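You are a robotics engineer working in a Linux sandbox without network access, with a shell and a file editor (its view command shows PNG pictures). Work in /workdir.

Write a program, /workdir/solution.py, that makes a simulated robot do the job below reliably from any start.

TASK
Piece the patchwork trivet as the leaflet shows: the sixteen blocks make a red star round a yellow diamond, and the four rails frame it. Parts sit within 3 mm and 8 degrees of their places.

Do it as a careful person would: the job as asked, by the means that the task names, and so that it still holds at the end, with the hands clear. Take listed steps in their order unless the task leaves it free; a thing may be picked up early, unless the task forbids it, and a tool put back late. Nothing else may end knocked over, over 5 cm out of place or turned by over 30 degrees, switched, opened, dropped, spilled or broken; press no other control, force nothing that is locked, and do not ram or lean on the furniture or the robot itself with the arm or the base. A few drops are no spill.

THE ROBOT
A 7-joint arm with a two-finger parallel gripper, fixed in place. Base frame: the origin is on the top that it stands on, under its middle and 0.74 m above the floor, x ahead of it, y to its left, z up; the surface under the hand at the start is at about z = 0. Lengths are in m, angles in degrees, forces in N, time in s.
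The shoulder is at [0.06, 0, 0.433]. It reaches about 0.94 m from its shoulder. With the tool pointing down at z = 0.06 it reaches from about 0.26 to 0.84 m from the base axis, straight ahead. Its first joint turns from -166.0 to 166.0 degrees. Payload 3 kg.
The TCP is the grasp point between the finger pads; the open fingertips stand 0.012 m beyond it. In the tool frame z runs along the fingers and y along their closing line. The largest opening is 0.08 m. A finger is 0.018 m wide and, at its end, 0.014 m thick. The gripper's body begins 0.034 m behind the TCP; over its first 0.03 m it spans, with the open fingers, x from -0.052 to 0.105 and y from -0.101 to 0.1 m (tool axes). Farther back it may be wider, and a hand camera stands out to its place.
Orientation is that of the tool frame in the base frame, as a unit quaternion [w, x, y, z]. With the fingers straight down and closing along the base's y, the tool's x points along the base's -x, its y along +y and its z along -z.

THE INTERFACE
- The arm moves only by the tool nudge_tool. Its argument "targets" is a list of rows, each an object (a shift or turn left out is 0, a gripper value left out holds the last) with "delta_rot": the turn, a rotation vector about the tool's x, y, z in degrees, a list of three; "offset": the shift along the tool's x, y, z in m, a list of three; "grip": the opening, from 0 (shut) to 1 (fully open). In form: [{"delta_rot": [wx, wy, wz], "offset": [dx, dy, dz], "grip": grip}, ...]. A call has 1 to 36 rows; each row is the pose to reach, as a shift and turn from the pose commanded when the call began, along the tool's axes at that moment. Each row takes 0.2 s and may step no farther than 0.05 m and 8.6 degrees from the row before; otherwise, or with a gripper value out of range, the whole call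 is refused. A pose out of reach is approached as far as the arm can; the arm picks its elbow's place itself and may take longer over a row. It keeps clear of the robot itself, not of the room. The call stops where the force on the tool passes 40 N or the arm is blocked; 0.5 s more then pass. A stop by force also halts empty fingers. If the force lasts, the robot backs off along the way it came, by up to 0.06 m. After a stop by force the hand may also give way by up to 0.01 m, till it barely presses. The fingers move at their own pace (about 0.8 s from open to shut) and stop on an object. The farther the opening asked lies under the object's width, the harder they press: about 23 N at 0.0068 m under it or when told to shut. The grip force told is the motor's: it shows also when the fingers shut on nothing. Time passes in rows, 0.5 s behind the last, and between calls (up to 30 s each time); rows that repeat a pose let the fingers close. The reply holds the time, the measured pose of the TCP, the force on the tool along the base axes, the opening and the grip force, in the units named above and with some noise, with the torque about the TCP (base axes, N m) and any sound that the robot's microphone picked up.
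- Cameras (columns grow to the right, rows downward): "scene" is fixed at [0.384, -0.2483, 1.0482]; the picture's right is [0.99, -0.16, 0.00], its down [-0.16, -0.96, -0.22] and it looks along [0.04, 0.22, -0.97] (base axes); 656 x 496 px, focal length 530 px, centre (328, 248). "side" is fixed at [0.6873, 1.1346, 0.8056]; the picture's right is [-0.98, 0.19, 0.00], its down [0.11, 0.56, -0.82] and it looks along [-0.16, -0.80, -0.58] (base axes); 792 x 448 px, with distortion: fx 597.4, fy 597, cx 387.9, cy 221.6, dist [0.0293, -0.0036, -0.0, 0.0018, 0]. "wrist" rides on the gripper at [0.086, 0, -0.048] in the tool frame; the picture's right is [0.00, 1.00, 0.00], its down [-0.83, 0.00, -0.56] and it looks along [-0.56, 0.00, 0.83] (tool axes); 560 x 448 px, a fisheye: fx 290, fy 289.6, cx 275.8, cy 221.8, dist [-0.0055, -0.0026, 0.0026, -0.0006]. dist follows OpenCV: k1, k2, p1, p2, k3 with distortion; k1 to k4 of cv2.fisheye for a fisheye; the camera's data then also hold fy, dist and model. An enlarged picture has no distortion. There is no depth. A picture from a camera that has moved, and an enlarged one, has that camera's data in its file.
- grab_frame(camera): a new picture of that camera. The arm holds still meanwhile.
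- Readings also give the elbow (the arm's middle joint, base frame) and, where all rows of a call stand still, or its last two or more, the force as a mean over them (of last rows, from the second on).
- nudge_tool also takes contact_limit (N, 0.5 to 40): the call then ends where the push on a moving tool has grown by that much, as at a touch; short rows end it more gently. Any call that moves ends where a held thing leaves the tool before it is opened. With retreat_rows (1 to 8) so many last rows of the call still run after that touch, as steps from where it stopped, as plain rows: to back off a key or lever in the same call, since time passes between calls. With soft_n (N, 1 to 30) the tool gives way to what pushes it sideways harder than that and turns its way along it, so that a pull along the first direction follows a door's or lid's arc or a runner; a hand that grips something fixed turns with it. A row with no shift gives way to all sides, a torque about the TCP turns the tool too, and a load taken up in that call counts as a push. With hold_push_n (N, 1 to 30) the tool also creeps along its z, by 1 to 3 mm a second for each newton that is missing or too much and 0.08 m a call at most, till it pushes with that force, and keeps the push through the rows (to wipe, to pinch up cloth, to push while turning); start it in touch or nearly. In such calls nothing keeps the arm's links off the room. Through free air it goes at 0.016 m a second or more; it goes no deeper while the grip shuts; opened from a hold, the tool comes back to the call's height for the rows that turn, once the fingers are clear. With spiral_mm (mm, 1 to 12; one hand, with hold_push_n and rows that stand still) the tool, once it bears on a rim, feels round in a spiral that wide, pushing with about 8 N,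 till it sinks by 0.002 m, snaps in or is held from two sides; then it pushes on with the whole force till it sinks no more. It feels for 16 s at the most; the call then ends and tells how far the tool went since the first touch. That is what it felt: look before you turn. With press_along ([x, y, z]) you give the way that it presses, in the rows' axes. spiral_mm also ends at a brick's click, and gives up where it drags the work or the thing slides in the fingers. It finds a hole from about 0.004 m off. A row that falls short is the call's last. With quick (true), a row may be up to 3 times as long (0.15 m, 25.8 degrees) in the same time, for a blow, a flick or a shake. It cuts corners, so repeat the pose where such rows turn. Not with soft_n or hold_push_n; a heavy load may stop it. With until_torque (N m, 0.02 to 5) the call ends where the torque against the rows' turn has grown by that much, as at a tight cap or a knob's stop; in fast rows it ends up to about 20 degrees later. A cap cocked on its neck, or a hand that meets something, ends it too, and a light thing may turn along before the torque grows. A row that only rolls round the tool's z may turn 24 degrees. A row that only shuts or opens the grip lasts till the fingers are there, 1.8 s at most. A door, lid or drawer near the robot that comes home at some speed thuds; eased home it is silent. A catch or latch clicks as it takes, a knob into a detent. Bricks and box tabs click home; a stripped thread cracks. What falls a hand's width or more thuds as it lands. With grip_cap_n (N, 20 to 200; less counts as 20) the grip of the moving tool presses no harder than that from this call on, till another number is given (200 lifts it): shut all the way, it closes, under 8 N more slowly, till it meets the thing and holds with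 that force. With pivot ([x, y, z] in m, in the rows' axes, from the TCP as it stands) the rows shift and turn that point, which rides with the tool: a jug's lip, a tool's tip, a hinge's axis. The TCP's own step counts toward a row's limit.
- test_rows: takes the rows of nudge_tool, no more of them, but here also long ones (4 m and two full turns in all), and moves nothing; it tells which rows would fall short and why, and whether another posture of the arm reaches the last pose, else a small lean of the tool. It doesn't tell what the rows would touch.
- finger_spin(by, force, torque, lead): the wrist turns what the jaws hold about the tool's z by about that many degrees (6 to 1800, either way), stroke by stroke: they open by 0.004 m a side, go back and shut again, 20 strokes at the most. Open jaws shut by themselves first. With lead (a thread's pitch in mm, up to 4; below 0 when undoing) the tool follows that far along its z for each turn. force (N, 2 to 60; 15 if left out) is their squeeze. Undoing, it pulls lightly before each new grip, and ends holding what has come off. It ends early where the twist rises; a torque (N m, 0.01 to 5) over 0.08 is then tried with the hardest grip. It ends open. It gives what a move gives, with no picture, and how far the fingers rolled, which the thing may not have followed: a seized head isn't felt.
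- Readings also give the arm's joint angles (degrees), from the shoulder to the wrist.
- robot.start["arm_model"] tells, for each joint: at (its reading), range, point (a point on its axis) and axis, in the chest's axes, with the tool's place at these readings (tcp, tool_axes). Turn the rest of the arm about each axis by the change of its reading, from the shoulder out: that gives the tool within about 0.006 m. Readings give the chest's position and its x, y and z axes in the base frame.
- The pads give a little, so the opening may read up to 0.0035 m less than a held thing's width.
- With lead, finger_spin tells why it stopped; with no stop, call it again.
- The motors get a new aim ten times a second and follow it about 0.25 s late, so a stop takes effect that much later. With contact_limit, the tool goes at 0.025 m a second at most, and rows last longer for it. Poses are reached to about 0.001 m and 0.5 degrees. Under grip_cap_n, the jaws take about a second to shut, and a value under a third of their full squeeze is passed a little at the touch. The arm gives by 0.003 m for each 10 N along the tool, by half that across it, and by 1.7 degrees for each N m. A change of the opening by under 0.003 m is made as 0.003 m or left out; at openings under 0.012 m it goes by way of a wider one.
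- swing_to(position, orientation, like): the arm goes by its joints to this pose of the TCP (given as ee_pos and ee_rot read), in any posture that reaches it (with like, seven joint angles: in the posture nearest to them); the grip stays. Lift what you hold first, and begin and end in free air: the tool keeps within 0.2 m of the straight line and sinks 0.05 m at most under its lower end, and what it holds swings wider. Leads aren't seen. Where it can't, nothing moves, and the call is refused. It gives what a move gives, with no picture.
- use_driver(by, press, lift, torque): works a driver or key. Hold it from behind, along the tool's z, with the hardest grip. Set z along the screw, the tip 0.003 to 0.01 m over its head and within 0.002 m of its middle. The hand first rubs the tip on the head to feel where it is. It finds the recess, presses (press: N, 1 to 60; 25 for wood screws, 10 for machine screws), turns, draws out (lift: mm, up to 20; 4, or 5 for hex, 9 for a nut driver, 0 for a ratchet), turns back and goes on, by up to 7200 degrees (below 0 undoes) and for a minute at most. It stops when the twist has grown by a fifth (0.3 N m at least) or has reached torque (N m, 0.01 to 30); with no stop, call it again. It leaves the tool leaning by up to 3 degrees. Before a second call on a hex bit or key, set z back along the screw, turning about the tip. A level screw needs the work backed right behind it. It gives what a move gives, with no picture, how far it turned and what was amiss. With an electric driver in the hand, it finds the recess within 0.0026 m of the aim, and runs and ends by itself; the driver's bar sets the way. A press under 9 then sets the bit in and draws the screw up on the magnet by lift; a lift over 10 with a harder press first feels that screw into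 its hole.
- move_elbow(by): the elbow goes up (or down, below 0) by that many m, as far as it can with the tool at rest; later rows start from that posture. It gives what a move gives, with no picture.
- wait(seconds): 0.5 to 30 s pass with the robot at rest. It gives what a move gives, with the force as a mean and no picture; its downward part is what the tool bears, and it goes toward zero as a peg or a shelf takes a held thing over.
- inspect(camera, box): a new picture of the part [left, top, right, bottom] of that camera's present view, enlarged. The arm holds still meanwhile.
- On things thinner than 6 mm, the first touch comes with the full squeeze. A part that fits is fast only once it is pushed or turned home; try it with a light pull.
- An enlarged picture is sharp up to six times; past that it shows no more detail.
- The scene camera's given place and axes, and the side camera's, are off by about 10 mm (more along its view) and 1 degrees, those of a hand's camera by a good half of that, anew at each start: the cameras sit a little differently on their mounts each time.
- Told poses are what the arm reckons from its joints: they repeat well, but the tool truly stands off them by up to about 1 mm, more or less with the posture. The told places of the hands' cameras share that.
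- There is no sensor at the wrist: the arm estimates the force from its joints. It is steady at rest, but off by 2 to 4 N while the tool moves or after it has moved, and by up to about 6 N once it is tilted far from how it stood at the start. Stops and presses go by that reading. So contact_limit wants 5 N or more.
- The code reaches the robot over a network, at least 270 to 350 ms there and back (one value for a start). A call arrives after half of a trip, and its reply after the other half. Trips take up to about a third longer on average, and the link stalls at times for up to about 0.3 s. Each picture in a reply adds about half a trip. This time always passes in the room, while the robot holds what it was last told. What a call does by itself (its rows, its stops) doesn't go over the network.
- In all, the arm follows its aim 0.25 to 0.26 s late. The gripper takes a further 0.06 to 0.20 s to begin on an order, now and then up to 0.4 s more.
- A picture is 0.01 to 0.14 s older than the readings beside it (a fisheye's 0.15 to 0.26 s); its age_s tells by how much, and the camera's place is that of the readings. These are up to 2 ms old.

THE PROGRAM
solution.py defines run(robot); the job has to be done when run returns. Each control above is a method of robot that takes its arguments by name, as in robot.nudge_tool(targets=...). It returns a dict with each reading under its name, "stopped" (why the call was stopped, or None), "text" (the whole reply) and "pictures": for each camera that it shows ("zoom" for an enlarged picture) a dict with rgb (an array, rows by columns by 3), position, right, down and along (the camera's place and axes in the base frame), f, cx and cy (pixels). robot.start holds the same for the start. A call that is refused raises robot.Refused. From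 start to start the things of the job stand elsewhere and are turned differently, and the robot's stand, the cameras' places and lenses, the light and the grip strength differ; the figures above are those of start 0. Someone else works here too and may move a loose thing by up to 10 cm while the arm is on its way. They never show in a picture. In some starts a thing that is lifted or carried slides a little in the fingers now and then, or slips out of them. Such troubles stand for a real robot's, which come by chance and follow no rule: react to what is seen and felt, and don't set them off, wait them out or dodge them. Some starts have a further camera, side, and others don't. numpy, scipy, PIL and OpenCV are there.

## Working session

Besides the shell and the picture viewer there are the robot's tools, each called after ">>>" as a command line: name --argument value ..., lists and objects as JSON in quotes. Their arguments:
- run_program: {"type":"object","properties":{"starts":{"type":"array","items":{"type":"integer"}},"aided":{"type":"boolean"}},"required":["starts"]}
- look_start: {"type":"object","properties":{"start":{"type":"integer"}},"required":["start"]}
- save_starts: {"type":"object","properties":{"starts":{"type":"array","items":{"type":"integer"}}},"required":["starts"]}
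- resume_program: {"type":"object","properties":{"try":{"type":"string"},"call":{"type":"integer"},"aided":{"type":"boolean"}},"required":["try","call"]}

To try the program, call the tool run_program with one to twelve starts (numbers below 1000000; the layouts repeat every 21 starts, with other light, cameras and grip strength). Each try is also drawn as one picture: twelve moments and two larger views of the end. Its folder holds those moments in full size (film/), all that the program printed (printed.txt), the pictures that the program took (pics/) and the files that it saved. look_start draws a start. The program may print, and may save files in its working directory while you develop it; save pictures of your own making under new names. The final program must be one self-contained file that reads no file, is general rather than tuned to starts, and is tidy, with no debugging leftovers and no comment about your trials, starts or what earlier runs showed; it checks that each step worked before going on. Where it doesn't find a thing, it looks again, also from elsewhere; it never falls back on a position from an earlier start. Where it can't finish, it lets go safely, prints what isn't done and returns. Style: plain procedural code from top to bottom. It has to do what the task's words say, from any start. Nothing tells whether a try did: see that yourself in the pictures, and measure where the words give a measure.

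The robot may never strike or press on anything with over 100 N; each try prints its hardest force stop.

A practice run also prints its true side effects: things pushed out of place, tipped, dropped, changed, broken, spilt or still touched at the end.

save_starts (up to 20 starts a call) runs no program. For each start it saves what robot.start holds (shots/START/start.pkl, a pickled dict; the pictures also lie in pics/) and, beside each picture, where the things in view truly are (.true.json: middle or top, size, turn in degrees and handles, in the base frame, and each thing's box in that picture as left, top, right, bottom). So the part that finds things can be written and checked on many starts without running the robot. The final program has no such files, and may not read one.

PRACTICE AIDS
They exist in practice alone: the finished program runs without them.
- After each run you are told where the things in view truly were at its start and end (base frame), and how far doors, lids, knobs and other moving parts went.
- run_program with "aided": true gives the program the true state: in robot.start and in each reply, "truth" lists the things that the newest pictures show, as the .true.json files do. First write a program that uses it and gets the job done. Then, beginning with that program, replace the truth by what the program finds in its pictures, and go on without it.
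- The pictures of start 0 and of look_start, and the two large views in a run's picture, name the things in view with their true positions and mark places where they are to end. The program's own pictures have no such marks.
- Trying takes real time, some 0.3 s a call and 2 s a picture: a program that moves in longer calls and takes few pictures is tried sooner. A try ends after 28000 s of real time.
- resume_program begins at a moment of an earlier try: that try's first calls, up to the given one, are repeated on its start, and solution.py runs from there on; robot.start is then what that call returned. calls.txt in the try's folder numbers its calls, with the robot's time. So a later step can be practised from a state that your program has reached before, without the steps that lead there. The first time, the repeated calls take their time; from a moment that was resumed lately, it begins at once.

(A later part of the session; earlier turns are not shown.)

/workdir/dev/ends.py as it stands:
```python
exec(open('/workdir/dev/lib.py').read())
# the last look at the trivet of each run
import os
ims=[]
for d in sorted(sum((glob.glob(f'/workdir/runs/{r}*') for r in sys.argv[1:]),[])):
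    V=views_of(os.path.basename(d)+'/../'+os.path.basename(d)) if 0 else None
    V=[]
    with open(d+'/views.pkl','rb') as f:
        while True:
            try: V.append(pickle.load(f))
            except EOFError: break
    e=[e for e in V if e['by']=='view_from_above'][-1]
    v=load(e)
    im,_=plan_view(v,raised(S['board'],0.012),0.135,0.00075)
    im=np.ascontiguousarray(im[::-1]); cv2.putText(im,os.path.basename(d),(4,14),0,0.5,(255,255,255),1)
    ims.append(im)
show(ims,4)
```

>>> run_program --starts '[201,202,204,205,207,209,210,213]'

```text
start 201: the program ran to its end; ended at 1435 s after 827 calls; force stops 0; side effects: none; picture: runs/035_start201/film.png
truly, at the start (base frame, m): trivet backboard middle [0.456, 0.006, 0.013], turned 128.0 degrees; cream quilt block middle [0.741, 0.249, 0.015], turned 134.0 degrees; red and cream quilt block middle [0.545, 0.347, 0.011], turned 133.0 degrees; red and cream quilt block middle [0.688, 0.302, 0.015], turned 135.0 degrees; cream quilt block middle [0.567, 0.182, 0.015], turned -132.0 degrees; red and cream quilt block middle [0.752, 0.13, 0.015], turned -142.0 degrees; blue and yellow quilt block middle [0.27, -0.095, 0.015], turned -45.0 degrees; blue and yellow quilt block middle [0.828, 0.193, 0.015], turned -73.0 degrees; red and cream quilt block middle [0.628, 0.242, 0.015], turned 46.0 degrees; red and cream quilt block middle [0.681, 0.189, 0.015], turned 42.0 degrees; blue and yellow quilt block middle [0.32, -0.151, 0.015], turned 42.0 degrees; blue and yellow quilt block middle [0.23, -0.029, 0.015], turned -152.0 degrees; red and cream quilt block middle [0.674, 0.076, 0.015], turned 136.0 degrees; cream quilt block middle [0.381, -0.183, 0.015], turned 57.0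 degrees; red and cream quilt block middle [0.62, 0.129, 0.015], turned -137.0 degrees; red and cream quilt block middle [0.444, 0.401, 0.007], turned 148.0 degrees
truly, at the end (base frame, m): trivet backboard middle [0.45, 0.028, 0.013], turned 129.0 degrees; cream quilt block middle [0.353, 0.038, 0.018], turned 131.0 degrees; red and cream quilt block middle [0.488, 0.09, 0.018], turned -51.0 degrees; red and cream quilt block middle [0.424, 0.096, 0.018], turned 130.0 degrees; cream quilt block middle [0.441, -0.07, 0.018], turned -140.0 degrees; red and cream quilt block middle [0.382, 0.001, 0.018], turned -140.0 degrees; blue and yellow quilt block middle [0.453, 0.061, 0.018], turned -141.0 degrees; blue and yellow quilt block middle [0.417, 0.031, 0.018], turned -51.0 degrees; red and cream quilt block middle [0.412, -0.034, 0.018], turned 131.0 degrees; red and cream quilt block middle [0.517, 0.054, 0.018], turned 39.0 degrees; blue and yellow quilt block middle [0.447, -0.004, 0.018], turned 40.0 degrees; blue and yellow quilt block middle [0.482, 0.025, 0.018], turned 130.0 degrees; red and cream quilt block middle [0.476, -0.04, 0.018], turned -51.0 degrees; cream quilt block middle [0.546, 0.019, 0.018], turned 129.0 degrees; red and cream quilt block middle [0.511, -0.011, 0.018], turned -140.0 degrees; red and cream quilt block middle [0.388, 0.067, 0.018], turned 40.0 degrees
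Trouble with a rail part: dropped on purpose
Trouble with a rail part: dropped on purpose
Trouble with a rail part: dropped on purpose
Trouble with a rail part: dropped on purpose
Trouble with a rail part: dropped on purpose
Trouble with a rail part: dropped on purpose
Trouble with a rail part: dropped on purpose
The trivet is pieced.

start 202: the program ran to its end; ended at 1953 s after 1068 calls; force stops 3, the hardest at 44 N; side effects: none; picture: runs/035_start202/film.png
truly, at the start (base frame, m): trivet backboard middle [0.496, 0.012, 0.013], turned -128.0 degrees; cream quilt block middle [0.764, 0.272, 0.015], turned 89.0 degrees; red and cream quilt block middle [0.411, 0.368, 0.007], turned 51.0 degrees; red and cream quilt block middle [0.72, 0.328, 0.015], turned 137.0 degrees; cream quilt block middle [0.577, 0.191, 0.015], turned 163.0 degrees; red and cream quilt block middle [0.755, 0.156, 0.015], turned 159.0 degrees; blue and yellow quilt block middle [0.296, -0.063, 0.015], turned -40.0 degrees; blue and yellow quilt block middle [0.829, 0.225, 0.015], turned 134.0 degrees; red and cream quilt block middle [0.656, 0.301, 0.015], turned 52.0 degrees; red and cream quilt block middle [0.716, 0.215, 0.015], turned 44.0 degrees; blue and yellow quilt block middle [0.351, -0.114, 0.015], turned 47.0 degrees; blue and yellow quilt block middle [0.242, -0.011, 0.015], turned -41.0 degrees; red and cream quilt block middle [0.712, 0.102, 0.015], turned 137.0 degrees; cream quilt block middle [0.405, -0.166, 0.015], turned 137.0 degrees; red and cream quilt block middle [0.622, 0.131, 0.015], turned 128.0 degrees; red and cream quilt block middle [0.55, 0.421, 0.007], turned 132.0 degrees
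truly, at the end (base frame, m): trivet backboard middle [0.48, 0.027, 0.013], turned -123.0 degrees; cream quilt block middle [0.385, 0.006, 0.018], turned -33.0 degrees; red and cream quilt block middle [0.499, 0.098, 0.018], turned -32.0 degrees; red and cream quilt block middle [0.41, 0.045, 0.018], turned 57.0 degrees; cream quilt block middle [0.576, 0.048, 0.018], turned -123.0 degrees; red and cream quilt block middle [0.526, -0.03, 0.018], turned -32.0 degrees; blue and yellow quilt block middle [0.473, 0.059, 0.018], turned -123.0 degrees; blue and yellow quilt block middle [0.449, 0.02, 0.018], turned -33.0 degrees; red and cream quilt block middle [0.435, 0.084, 0.018], turned 148.0 degrees; red and cream quilt block middle [0.537, 0.072, 0.018], turned 58.0 degrees; blue and yellow quilt block middle [0.512, 0.034, 0.018], turned 148.0 degrees; blue and yellow quilt block middle [0.488, -0.005, 0.018], turned 58.0 degrees; red and cream quilt block middle [0.463, -0.044, 0.018], turned 147.0 degrees; cream quilt block middle [0.501, -0.069, 0.018], turned 148.0 degrees; red and cream quilt block middle [0.551, 0.009, 0.018], turned -122.0 degrees; red and cream quilt block middle [0.424, -0.019, 0.018], turned -123.0 degrees
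Trouble with a red part: it slipped out of the fingers
Trouble with a cream part: it slipped out of the fingers
Trouble with a rail part: dropped on purpose
Trouble with a rail part: dropped on purpose
Trouble with a rail part: dropped on purpose
Trouble with a rail part: dropped on purpose
Trouble with a rail part: dropped on purpose
Trouble with a rail part: dropped on purpose
Trouble with a rail part: dropped on purpose
Trouble with a rail part: dropped on purpose
The trivet is pieced.

start 204: the program ran to its end; ended at 2733 s after 1549 calls; force stops 3, the hardest at 40 N; side effects: none; picture: runs/035_start204/film.png
truly, at the start (base frame, m): trivet backboard middle [0.438, 0.014, 0.013], turned -135.0 degrees; cream quilt block middle [0.741, 0.249, 0.015], turned 134.0 degrees; red and cream quilt block middle [0.562, 0.416, 0.007], turned 5.0 degrees; red and cream quilt block middle [0.688, 0.302, 0.015], turned 135.0 degrees; cream quilt block middle [0.567, 0.182, 0.015], turned -132.0 degrees; red and cream quilt block middle [0.734, 0.136, 0.015], turned -44.0 degrees; blue and yellow quilt block middle [0.283, -0.089, 0.015], turned -46.0 degrees; blue and yellow quilt block middle [0.794, 0.196, 0.015], turned 133.0 degrees; red and cream quilt block middle [0.628, 0.242, 0.015], turned 46.0 degrees; red and cream quilt block middle [0.681, 0.189, 0.015], turned 42.0 degrees; blue and yellow quilt block middle [0.333, -0.145, 0.015], turned 41.0 degrees; blue and yellow quilt block middle [0.234, -0.033, 0.015], turned -46.0 degrees; red and cream quilt block middle [0.644, 0.029, 0.014], turned 119.0 degrees; cream quilt block middle [0.405, -0.205, 0.015], turned 64.0 degrees; red and cream quilt block middle [0.578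, 0.095, 0.014], turned 30.0 degrees; red and cream quilt block middle [0.448, 0.243, 0.012], turned 152.0 degrees
truly, at the end (base frame, m): trivet backboard middle [0.438, 0.014, 0.013], turned -135.0 degrees; cream quilt block middle [0.341, 0.014, 0.018], turned 45.0 degrees; red and cream quilt block middle [0.372, 0.046, 0.018], turned 45.0 degrees; red and cream quilt block middle [0.405, 0.079, 0.018], turned 134.0 degrees; cream quilt block middle [0.536, 0.014, 0.018], turned -135.0 degrees; red and cream quilt block middle [0.471, 0.079, 0.018], turned -46.0 degrees; blue and yellow quilt block middle [0.405, 0.014, 0.018], turned -44.0 degrees; blue and yellow quilt block middle [0.438, 0.047, 0.018], turned -135.0 degrees; red and cream quilt block middle [0.503, 0.046, 0.018], turned 45.0 degrees; red and cream quilt block middle [0.405, -0.052, 0.018], turned 135.0 degrees; blue and yellow quilt block middle [0.47, 0.014, 0.018], turned 135.0 degrees; blue and yellow quilt block middle [0.438, -0.019, 0.018], turned 46.0 degrees; red and cream quilt block middle [0.503, -0.018, 0.018], turned -135.0 degrees; cream quilt block middle [0.438, -0.084, 0.018], turned 46.0 degrees; red and cream quilt block middle [0.372, -0.019, 0.018], turned -135.0 degrees; red and cream quilt block middle [0.47, -0.051, 0.018], turned -45.0 degrees
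Trouble with a red part: it slipped out of the fingers
Trouble with a cream part: it slipped out of the fingers
Trouble with a rail part: dropped on purpose
Trouble with a rail part: dropped on purpose
Trouble with a rail part: dropped on purpose
Trouble with a rail part: dropped on purpose
Trouble with a rail part: dropped on purpose
Trouble with a rail part: dropped on purpose
Trouble with a rail part: dropped on purpose
Trouble with a rail part: no such part can be reached
Trouble with a rail part: no such part can be reached
Trouble with a rail part: no such part can be reached
Trouble with a rail part: no such part can be reached
Trouble with a rail part: no such part can be reached
Trouble with a rail part: dropped on purpose
The trivet is pieced.

start 205: the program ran to its end; ended at 1647 s after 941 calls; force stops 0; side effects: none; picture: runs/035_start205/film.png
truly, at the start (base frame, m): trivet backboard middle [0.454, 0.035, 0.013], turned -43.0 degrees; cream quilt block middle [0.776, 0.284, 0.015], turned 134.0 degrees; red and cream quilt block middle [0.42, 0.423, 0.007], turned -129.0 degrees; red and cream quilt block middle [0.723, 0.337, 0.015], turned 135.0 degrees; cream quilt block middle [0.53, 0.181, 0.007], turned 36.0 degrees; red and cream quilt block middle [0.769, 0.171, 0.015], turned -44.0 degrees; blue and yellow quilt block middle [0.319, -0.067, 0.015], turned -42.0 degrees; blue and yellow quilt block middle [0.812, 0.226, 0.015], turned -158.0 degrees; red and cream quilt block middle [0.663, 0.277, 0.015], turned 46.0 degrees; red and cream quilt block middle [0.716, 0.224, 0.015], turned 42.0 degrees; blue and yellow quilt block middle [0.372, -0.12, 0.015], turned 45.0 degrees; blue and yellow quilt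 block middle [0.266, -0.014, 0.015], turned -43.0 degrees; red and cream quilt block middle [0.651, 0.073, 0.012], turned 165.0 degrees; cream quilt block middle [0.43, -0.195, 0.015], turned 141.0 degrees; red and cream quilt block middle [0.716, 0.117, 0.015], turned 166.0 degrees; red and cream quilt block middle [0.638, 0.452, 0.007], turned -59.0 degrees
truly, at the end (base frame, m): trivet backboard middle [0.455, 0.035, 0.013], turned -43.0 degrees; cream quilt block middle [0.357, 0.031, 0.018], turned 137.0 degrees; red and cream quilt block middle [0.485, 0.101, 0.018], turned -43.0 degrees; red and cream quilt block middle [0.42, 0.099, 0.018], turned 136.0 degrees; cream quilt block middle [0.552, 0.038, 0.018], turned 137.0 degrees; red and cream quilt block middle [0.391, -0.001, 0.018], turned -133.0 degrees; blue and yellow quilt block middle [0.456, 0.002, 0.018], turned 47.0 degrees; blue and yellow quilt block middle [0.422, 0.034, 0.018], turned -42.0 degrees; red and cream quilt block middle [0.519, 0.069, 0.018], turned 47.0 degrees; red and cream quilt block middle [0.425, -0.031, 0.018], turned 137.0 degrees; blue and yellow quilt block middle [0.487, 0.036, 0.018], turned 137.0 degrees; blue and yellow quilt block middle [0.454, 0.068, 0.018], turned -134.0 degrees; red and cream quilt block middle [0.521, 0.005, 0.018], turned -133.0 degrees; cream quilt block middle [0.452, 0.132, 0.018], turned 137.0 degrees; red and cream quilt block middle [0.49, -0.029, 0.018], turned -43.0 degrees; red and cream quilt block middle [0.388, 0.064, 0.018], turned 47.0 degrees
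Trouble with a rail part: dropped on purpose
Trouble with a rail part: dropped on purpose
Trouble with a rail part: dropped on purpose
Trouble with a rail part: dropped on purpose
Trouble with a rail part: dropped on purpose
Trouble with a rail part: dropped on purpose
Trouble with a rail part: dropped on purpose
Trouble with a rail part: dropped on purpose
The trivet is pieced.

start 207: the program ran to its end; ended at 1627 s after 916 calls; force stops 0; side effects: none; picture: runs/035_start207/film.png
truly, at the start (base frame, m): trivet backboard middle [0.438, 0.014, 0.013], turned -135.0 degrees; cream quilt block middle [0.743, 0.239, 0.015], turned -15.0 degrees; red and cream quilt block middle [0.409, 0.277, 0.007], turned 50.0 degrees; red and cream quilt block middle [0.688, 0.302, 0.015], turned 135.0 degrees; cream quilt block middle [0.559, 0.165, 0.015], turned -51.0 degrees; red and cream quilt block middle [0.774, 0.111, 0.013], turned -38.0 degrees; blue and yellow quilt block middle [0.268, -0.105, 0.015], turned -40.0 degrees; blue and yellow quilt block middle [0.825, 0.171, 0.015], turned -4.0 degrees; red and cream quilt block middle [0.628, 0.242, 0.015], turned 46.0 degrees; red and cream quilt block middle [0.677, 0.153, 0.015], turned -44.0 degrees; blue and yellow quilt block middle [0.322, -0.157, 0.015], turned 47.0 degrees; blue and yellow quilt block middle [0.213, -0.054, 0.015], turned -41.0 degrees; red and cream quilt block middle [0.639, 0.031, 0.014], turned -139.0 degrees; cream quilt block middle [0.377, -0.208, 0.015], turned 137.0 degrees; red and cream quilt block middle [0.595, 0.097, 0.015], turned 128.0 degrees; red and cream quilt block middle [0.6, 0.408, 0.011], turned -94.0 degrees
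truly, at the end (base frame, m): trivet backboard middle [0.439, 0.014, 0.013], turned -135.0 degrees; cream quilt block middle [0.341, 0.014, 0.018], turned 135.0 degrees; red and cream quilt block middle [0.503, 0.047, 0.018], turned 45.0 degrees; red and cream quilt block middle [0.373, -0.018, 0.018], turned -135.0 degrees; cream quilt block middle [0.536, 0.013, 0.018], turned 45.0 degrees; red and cream quilt block middle [0.374, 0.047, 0.018], turned 44.0 degrees; blue and yellow quilt block middle [0.439, 0.047, 0.018], turned -135.0 degrees; blue and yellow quilt block middle [0.406, 0.014, 0.018], turned -45.0 degrees; red and cream quilt block middle [0.471, 0.079, 0.018], turned -45.0 degrees; red and cream quilt block middle [0.406, -0.051, 0.018], turned 135.0 degrees; blue and yellow quilt block middle [0.471, 0.014, 0.018], turned 135.0 degrees; blue and yellow quilt block middle [0.438, -0.019, 0.018], turned 45.0 degrees; red and cream quilt block middle [0.471, -0.051, 0.018], turned -45.0 degrees; cream quilt block middle [0.439, 0.111, 0.018], turned 135.0 degrees; red and cream quilt block middle [0.503, -0.018, 0.018], turned -135.0 degrees; red and cream quilt block middle [0.406, 0.079, 0.018], turned 135.0 degrees
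Trouble with a rail part: dropped on purpose
Trouble with a rail part: dropped on purpose
Trouble with a rail part: dropped on purpose
Trouble with a rail part: dropped on purpose
Trouble with a rail part: it slipped out of the fingers
Trouble with a rail part: dropped on purpose
Trouble with a rail part: it slipped out of the fingers
Trouble with a rail part: dropped on purpose
The trivet is pieced.

start 209: the program ran to its end; ended at 1972 s after 1148 calls; force stops 3, the hardest at 44 N; side effects: none; picture: runs/035_start209/film.png
truly, at the start (base frame, m): trivet backboard middle [0.312, 0.314, 0.013], turned -84.0 degrees; cream quilt block middle [0.347, 0.7, 0.015], turned 179.0 degrees; red and cream quilt block middle [0.091, 0.637, 0.007], turned 97.0 degrees; red and cream quilt block middle [0.272, 0.7, 0.015], turned -180.0 degrees; cream quilt block middle [0.272, 0.53, 0.015], turned -87.0 degrees; red and cream quilt block middle [0.45, 0.604, 0.015], turned -73.0 degrees; blue and yellow quilt block middle [0.245, 0.125, 0.015], turned 3.0 degrees; blue and yellow quilt block middle [0.445, 0.703, 0.015], turned 73.0 degrees; red and cream quilt block middle [0.272, 0.615, 0.015], turned 91.0 degrees; red and cream quilt block middle [0.347, 0.615, 0.015], turned 87.0 degrees; blue and yellow quilt block middle [0.321, 0.147, 0.015], turned 99.0 degrees; blue and yellow quilt block middle [0.17, 0.125, 0.015], turned 2.0 degrees; red and cream quilt block middle [0.413, 0.539, 0.015], turned -178.0 degrees; cream quilt block middle [0.395, 0.125, 0.015], turned 180.0 degrees; red and cream quilt block middle [0.341, 0.514, 0.015], turned 139.0 degrees; red and cream quilt block middle [0.178, 0.72, 0.015], turned 69.0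 degrees
truly, at the end (base frame, m): trivet backboard middle [0.312, 0.314, 0.013], turned -84.0 degrees; cream quilt block middle [0.25, 0.239, 0.018], turned -84.0 degrees; red and cream quilt block middle [0.282, 0.381, 0.018], turned 6.0 degrees; red and cream quilt block middle [0.241, 0.33, 0.018], turned -174.0 degrees; cream quilt block middle [0.388, 0.253, 0.018], turned -84.0 degrees; red and cream quilt block middle [0.296, 0.244, 0.018], turned -85.0 degrees; blue and yellow quilt block middle [0.287, 0.335, 0.018], turned -85.0 degrees; blue and yellow quilt block middle [0.292, 0.289, 0.018], turned 5.0 degrees; red and cream quilt block middle [0.342, 0.249, 0.018], turned -174.0 degrees; red and cream quilt block middle [0.328, 0.385, 0.018], turned 96.0 degrees; blue and yellow quilt block middle [0.332, 0.34, 0.018], turned -174.0 degrees; blue and yellow quilt block middle [0.338, 0.294, 0.018], turned 96.0 degrees; red and cream quilt block middle [0.383, 0.298, 0.018], turned 5.0 degrees; cream quilt block middle [0.374, 0.39, 0.018], turned -84.0 degrees; red and cream quilt block middle [0.379, 0.344, 0.018], turned -84.0 degrees; red and cream quilt block middle [0.246, 0.284, 0.018], turned 96.0 degrees
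Trouble with a cream part: it slipped out of the fingers
Trouble with a red part: it slipped out of the fingers
Trouble with a red part: it slipped out of the fingers
Trouble with a rail part: dropped on purpose
Trouble with a rail part: dropped on purpose
Trouble with a rail part: it slipped out of the fingers
Trouble with a rail part: it slipped out of the fingers
Trouble with a rail part: dropped on purpose
Trouble with a rail part: dropped on purpose
Trouble with a rail part: it slipped out of the fingers
Trouble with a rail part: dropped on purpose
Trouble with a rail part: dropped on purpose
Trouble with a rail part: dropped on purpose
Trouble with a rail part: it slipped out of the fingers
The trivet is pieced.

start 210: the program ran to its end; ended at 1575 s after 946 calls; force stops 1, the hardest at 40 N; side effects: none; picture: runs/035_start210/film.png
truly, at the start (base frame, m): trivet backboard middle [0.421, 0.043, 0.013], turned 52.0 degrees; cream quilt block middle [0.741, 0.249, 0.015], turned 134.0 degrees; red and cream quilt block middle [0.431, 0.301, 0.007], turned -129.0 degrees; red and cream quilt block middle [0.688, 0.302, 0.015], turned 135.0 degrees; cream quilt block middle [0.567, 0.182, 0.015], turned -132.0 degrees; red and cream quilt block middle [0.734, 0.136, 0.015], turned -44.0 degrees; blue and yellow quilt block middle [0.283, -0.102, 0.015], turned -42.0 degrees; blue and yellow quilt block middle [0.794, 0.196, 0.015], turned 133.0 degrees; red and cream quilt block middle [0.628, 0.242, 0.015], turned 46.0 degrees; red and cream quilt block middle [0.681, 0.189, 0.015], turned 42.0 degrees; blue and yellow quilt block middle [0.336, -0.155, 0.015], turned 45.0 degrees; blue and yellow quilt block middle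 [0.23, -0.049, 0.015], turned -43.0 degrees; red and cream quilt block middle [0.684, 0.048, 0.015], turned -76.0 degrees; cream quilt block middle [0.437, -0.196, 0.013], turned -41.0 degrees; red and cream quilt block middle [0.612, -0.018, 0.007], turned -19.0 degrees; red and cream quilt block middle [0.487, 0.389, 0.007], turned 9.0 degrees
truly, at the end (base frame, m): trivet backboard middle [0.421, 0.043, 0.013], turned 52.0 degrees; cream quilt block middle [0.323, 0.03, 0.018], turned 143.0 degrees; red and cream quilt block middle [0.49, 0.019, 0.018], turned -128.0 degrees; red and cream quilt block middle [0.352, 0.067, 0.018], turned 53.0 degrees; cream quilt block middle [0.517, 0.055, 0.018], turned -128.0 degrees; red and cream quilt block middle [0.444, 0.111, 0.018], turned -38.0 degrees; blue and yellow quilt block middle [0.388, 0.039, 0.018], turned -37.0 degrees; blue and yellow quilt block middle [0.417, 0.075, 0.018], turned -127.0 degrees; red and cream quilt block middle [0.462, -0.017, 0.018], turned -37.0 degrees; red and cream quilt block middle [0.397, -0.026, 0.018], turned 142.0 degrees; blue and yellow quilt block middle [0.453, 0.047, 0.018], turned 143.0 degrees; blue and yellow quilt block middle [0.425, 0.01, 0.018], turned 52.0 degrees; red and cream quilt block middle [0.481, 0.084, 0.018], turned 52.0 degrees; cream quilt block middle [0.434, -0.054, 0.018], turned -39.0 degrees; red and cream quilt block middle [0.38, 0.103, 0.018], turned 142.0 degrees; red and cream quilt block middle [0.36, 0.003, 0.018], turned -128.0 degrees
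Trouble with a rail part: dropped on purpose
Trouble with a rail part: dropped on purpose
Trouble with a rail part: dropped on purpose
Trouble with a rail part: dropped on purpose
Trouble with a rail part: dropped on purpose
Trouble with a rail part: dropped on purpose
Trouble with a rail part: dropped on purpose
Trouble with a rail part: dropped on purpose
The trivet is pieced.

start 213: the program ran to its end; ended at 2086 s after 1111 calls; force stops 1, the hardest at 40 N; side effects: none; picture: runs/035_start213/film.png
truly, at the start (base frame, m): trivet backboard middle [0.426, -0.026, 0.013], turned -136.0 degrees; cream quilt block middle [0.705, 0.214, 0.015], turned 134.0 degrees; red and cream quilt block middle [0.384, 0.274, 0.007], turned 77.0 degrees; red and cream quilt block middle [0.652, 0.267, 0.015], turned 135.0 degrees; cream quilt block middle [0.532, 0.147, 0.015], turned -132.0 degrees; red and cream quilt block middle [0.675, 0.066, 0.015], turned 142.0 degrees; blue and yellow quilt block middle [0.267, -0.132, 0.015], turned 41.0 degrees; blue and yellow quilt block middle [0.766, 0.124, 0.015], turned -125.0 degrees; red and cream quilt block middle [0.592, 0.207, 0.015], turned 46.0 degrees; red and cream quilt block middle [0.688, 0.145, 0.015], turned -39.0 degrees; blue and yellow quilt block middle [0.301, -0.191, 0.015], turned 45.0 degrees; blue and yellow quilt block middle [0.207, -0.083, 0.015], turned -115.0 degrees; red and cream quilt block middle [0.623, 0.009, 0.015], turned -172.0 degrees; cream quilt block middle [0.395, -0.236, 0.014], turned -154.0 degrees; red and cream quilt block middle [0.574, 0.064, 0.015], turned 120.0 degrees; red and cream quilt block middle [0.434, 0.417, 0.007], turned -41.0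 degrees
truly, at the end (base frame, m): trivet backboard middle [0.402, 0.002, 0.013], turned -128.0 degrees; cream quilt block middle [0.391, 0.1, 0.018], turned -129.0 degrees; red and cream quilt block middle [0.427, 0.07, 0.018], turned -39.0 degrees; red and cream quilt block middle [0.362, 0.064, 0.018], turned 141.0 degrees; cream quilt block middle [0.499, 0.013, 0.018], turned -128.0 degrees; red and cream quilt block middle [0.463, 0.042, 0.018], turned 52.0 degrees; blue and yellow quilt block middle [0.37, -0.002, 0.018], turned -38.0 degrees; blue and yellow quilt block middle [0.398, 0.035, 0.018], turned -129.0 degrees; red and cream quilt block middle [0.378, -0.066, 0.018], turned 142.0 degrees; red and cream quilt block middle [0.342, -0.038, 0.018], turned -128.0 degrees; blue and yellow quilt block middle [0.434, 0.006, 0.018], turned 143.0 degrees; blue and yellow quilt block middle [0.406, -0.03, 0.018], turned 52.0 degrees; red and cream quilt block middle [0.442, -0.059, 0.018], turned -37.0 degrees; cream quilt block middle [0.414, -0.095, 0.018], turned -128.0 degrees; red and cream quilt block middle [0.471, -0.022, 0.018], turned -128.0 degrees; red and cream quilt block middle [0.333, 0.027, 0.018], turned 51.0 degrees
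Trouble with a rail part: dropped on purpose
Trouble with a rail part: a loose part lies in the way
Trouble with a rail part: a loose part lies in the way
Trouble with a rail part: a loose part lies in the way
Trouble with a rail part: a loose part lies in the way
Trouble with a rail part: a loose part lies in the way
Trouble with a rail part: dropped on purpose
Trouble with a rail part: dropped on purpose
Trouble with a rail part: dropped on purpose
Trouble with a rail part: dropped on purpose
Trouble with a rail part: dropped on purpose
Trouble with a rail part: dropped on purpose
Trouble with a rail part: dropped on purpose
The trivet is pieced.
```

```bash
cd /workdir; rm -rf src_035; cp -r src src_035; python dev/ends.py 035_start; grep -h -B2 'STOPPED' runs/035*/out.txt | grep -B2 -v 'left the tool' | grep -B2 'STOPPED.*\(limit\|blocked\)' | cut -d'|' -f2- | sed 's/(the readings.*measured one//' | cut -c1-200
```

```text
  624 board_is_there -> (True, 'v61', '(494.6 14.0 11.3 y-127.8 t0.0)')
  629 lower_onto_seat -> (True, '(460.8 8.4 39.5 y52.6 t11.5)', '(0.4 -0.1 6.6 y-0.0 t0.2)')
  636 STOPPED stopped in row 6: the force on the tool passed its limit at 40 N  (461.3 8.5 39.2 y52.5 t12.0) [0.8, 0.3, 0.1]
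--
 1556 move_out ('rail', '(402.6 -79.3 17.7 y148.1 t3.1)')
 1556 pick ('rail', '(402.6 -79.3 17.7 y148.1 t3.1)')
 1571 STOPPED stopped in row 6: the force on the tool passed its limit at 40 N  (386.1 -69.4 28.7 y148.0 t2.4) [-0.2, 1.6, 1.1]
--
 1744 pick ('rail', '(393.0 -95.3 15.1 y-43.4 t0.0)')
 1749 look_at_part -> (True, 'v158', '(392.7 -94.9 16.2 y-43.3 t0.0)', '0.17')
 1761 STOPPED stopped in row 5: the force on the tool passed its limit at 44 N  (405.4 -107.2 20.3 y-43.5 t0.0) [-0.7, 1.1, 1.3]
--
 1513 find_board_again -> (437.9 15.8 11.7 y-135.1 t0.0)
 1517 go_above -> True
 1520 STOPPED stopped in row 5: the force on the tool passed its limit at 40 N  (338.9 70.8 53.0 y-135.1 t0.3) [-1.0, 1.7, 0.7]
--
 1741 pick ('rail', '(355.3 -86.8 18.4 y-45.1 t0.0)')
 1741 look_at_part -> (True, 'v176', '(353.8 -85.2 18.4 y-45.2 t0.0)', '0.15')
 1753 STOPPED stopped in row 4: the force on the tool passed its limit at 40 N  (352.1 -83.7 23.8 y-45.3 t0.0) [-1.0, 1.0, 0.6]
--
 1805 pick ('rail', '(350.8 -106.0 17.6 y-48.2 t0.0)')
 1809 look_at_part -> (True, 'v187', '(349.6 -105.3 16.9 y-48.1 t0.0)', '0.17')
 1819 STOPPED stopped in row 4: the force on the tool passed its limit at 40 N  (388.3 -149.3 20.8 y-48.2 t0.1) [-0.4, 1.3, -0.7]
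--
 1535 pick ('rail', '(314.7 169.6 15.3 y179.9 t0.0)')
 1540 look_at_part -> (True, 'v150', '(315.3 169.4 15.8 y-179.9 t0.0)', '0.18')
 1551 STOPPED stopped in row 1: the force on the tool passed its limit at 40 N  (373.3 170.3 20.8 y0.1 t0.4) [1.0, 0.3, -0.9]
--
 1572 pick ('rail', '(315.3 168.9 16.2 y179.9 t0.0)')
 1577 look_at_part -> (True, 'v156', '(315.1 169.6 16.0 y180.0 t0.0)', '0.15')
 1587 STOPPED stopped in row 4: the force on the tool passed its limit at 44 N  (333.7 169.7 20.4 y0.0 t0.1) [-0.9, 0.3, -1.6]
--
 1697 pick ('rail', '(342.9 172.7 15.4 y-1.0 t0.0)')
 1701 look_at_part -> (True, 'v168', '(343.4 172.7 17.3 y-1.1 t0.0)', '0.17')
 1712 STOPPED stopped in row 1: the force on the tool passed its limit at 40 N  (380.8 171.7 20.6 y-1.3 t0.2) [-0.3, -0.4, -1.6]
--
 1225 pick ('rail', '(225.5 -212.5 23.6 y-45.2 t0.0)')
 1231 look_at_part -> (True, 'v114', '(225.7 -212.6 22.8 y-45.0 t0.0)', '0.17')
 1245 STOPPED stopped in row 1: the force on the tool passed its limit at 40 N  (224.9 -212.4 28.7 y-45.2 t0.1) [-0.3, -1.9, -0.9]
--
  610 pick ('red', '(688.4 144.6 21.2 y144.3 t0.0)')
  616 look_at_part -> (True, 'v58', '(687.0 144.0 23.1 y141.5 t0.0)', '0.16')
  622 STOPPED stopped in row 8: the force on the tool passed its limit at 40 N  (687.2 144.4 34.8 y-128.6 t0.1) [-2.5, 0.7, 0.3]
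```

View /workdir/tmp/a.png

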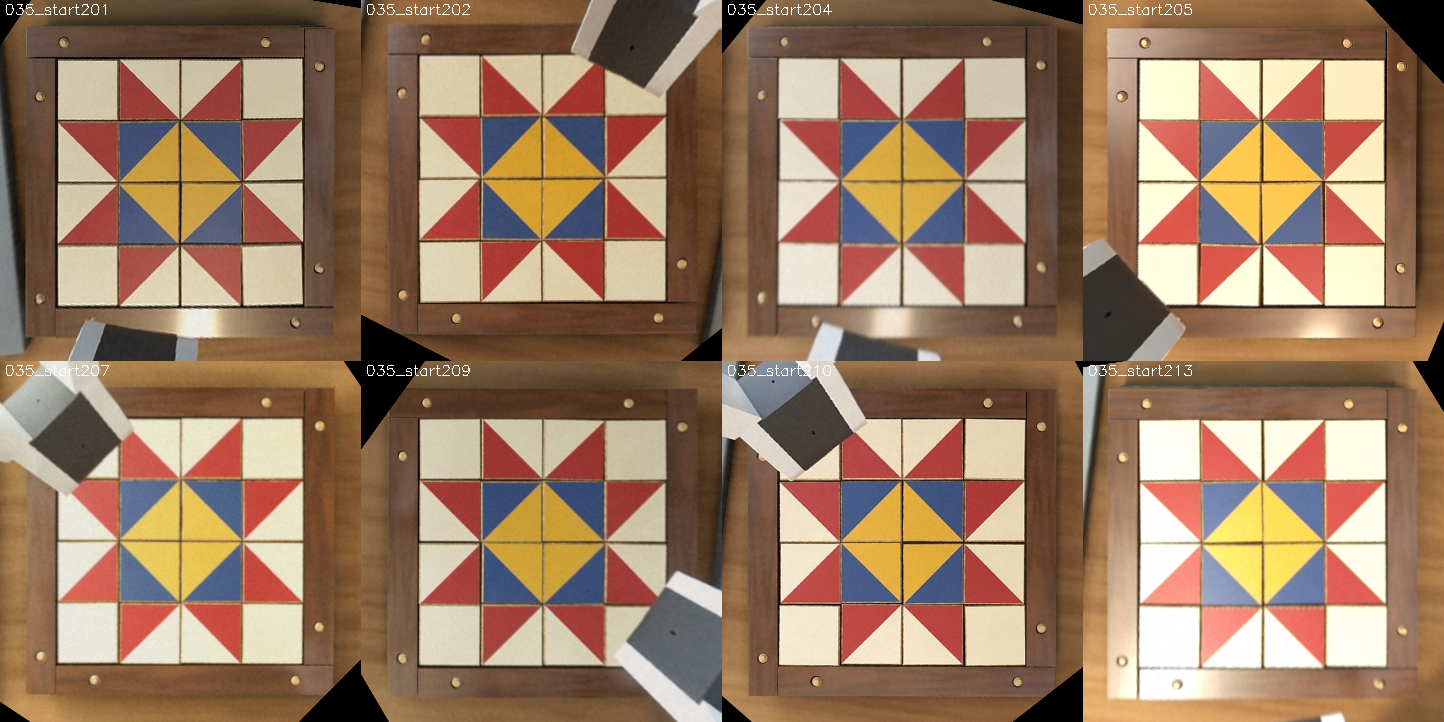

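```bash
cd /workdir && ls && wc -l src/*.py && cat build.sh && diff -r src src_035 && echo same
```

```text
build.sh
dev
mont.py
pics
runs
shots
solution.py
src
src_030
src_033
src_035
start0
tmp
   147 src/a_head.py
   192 src/b_cam.py
   120 src/c_board.py
   117 src/d_map.py
   264 src/e_parts.py
   131 src/e_tumbled.py
   382 src/f_arm.py
   213 src/g_survey.py
   361 src/h_job.py
   378 src/i_seat.py
  2305 total
#!/bin/bash
cd /workdir; cat src/[a-z]_*.py > solution.py
for n in "$@"; do cat dev/$n.py >> solution.py; done
python -m pyflakes solution.py 2>/dev/null; python -c "import ast;ast.parse(open('solution.py').read())"
same
```

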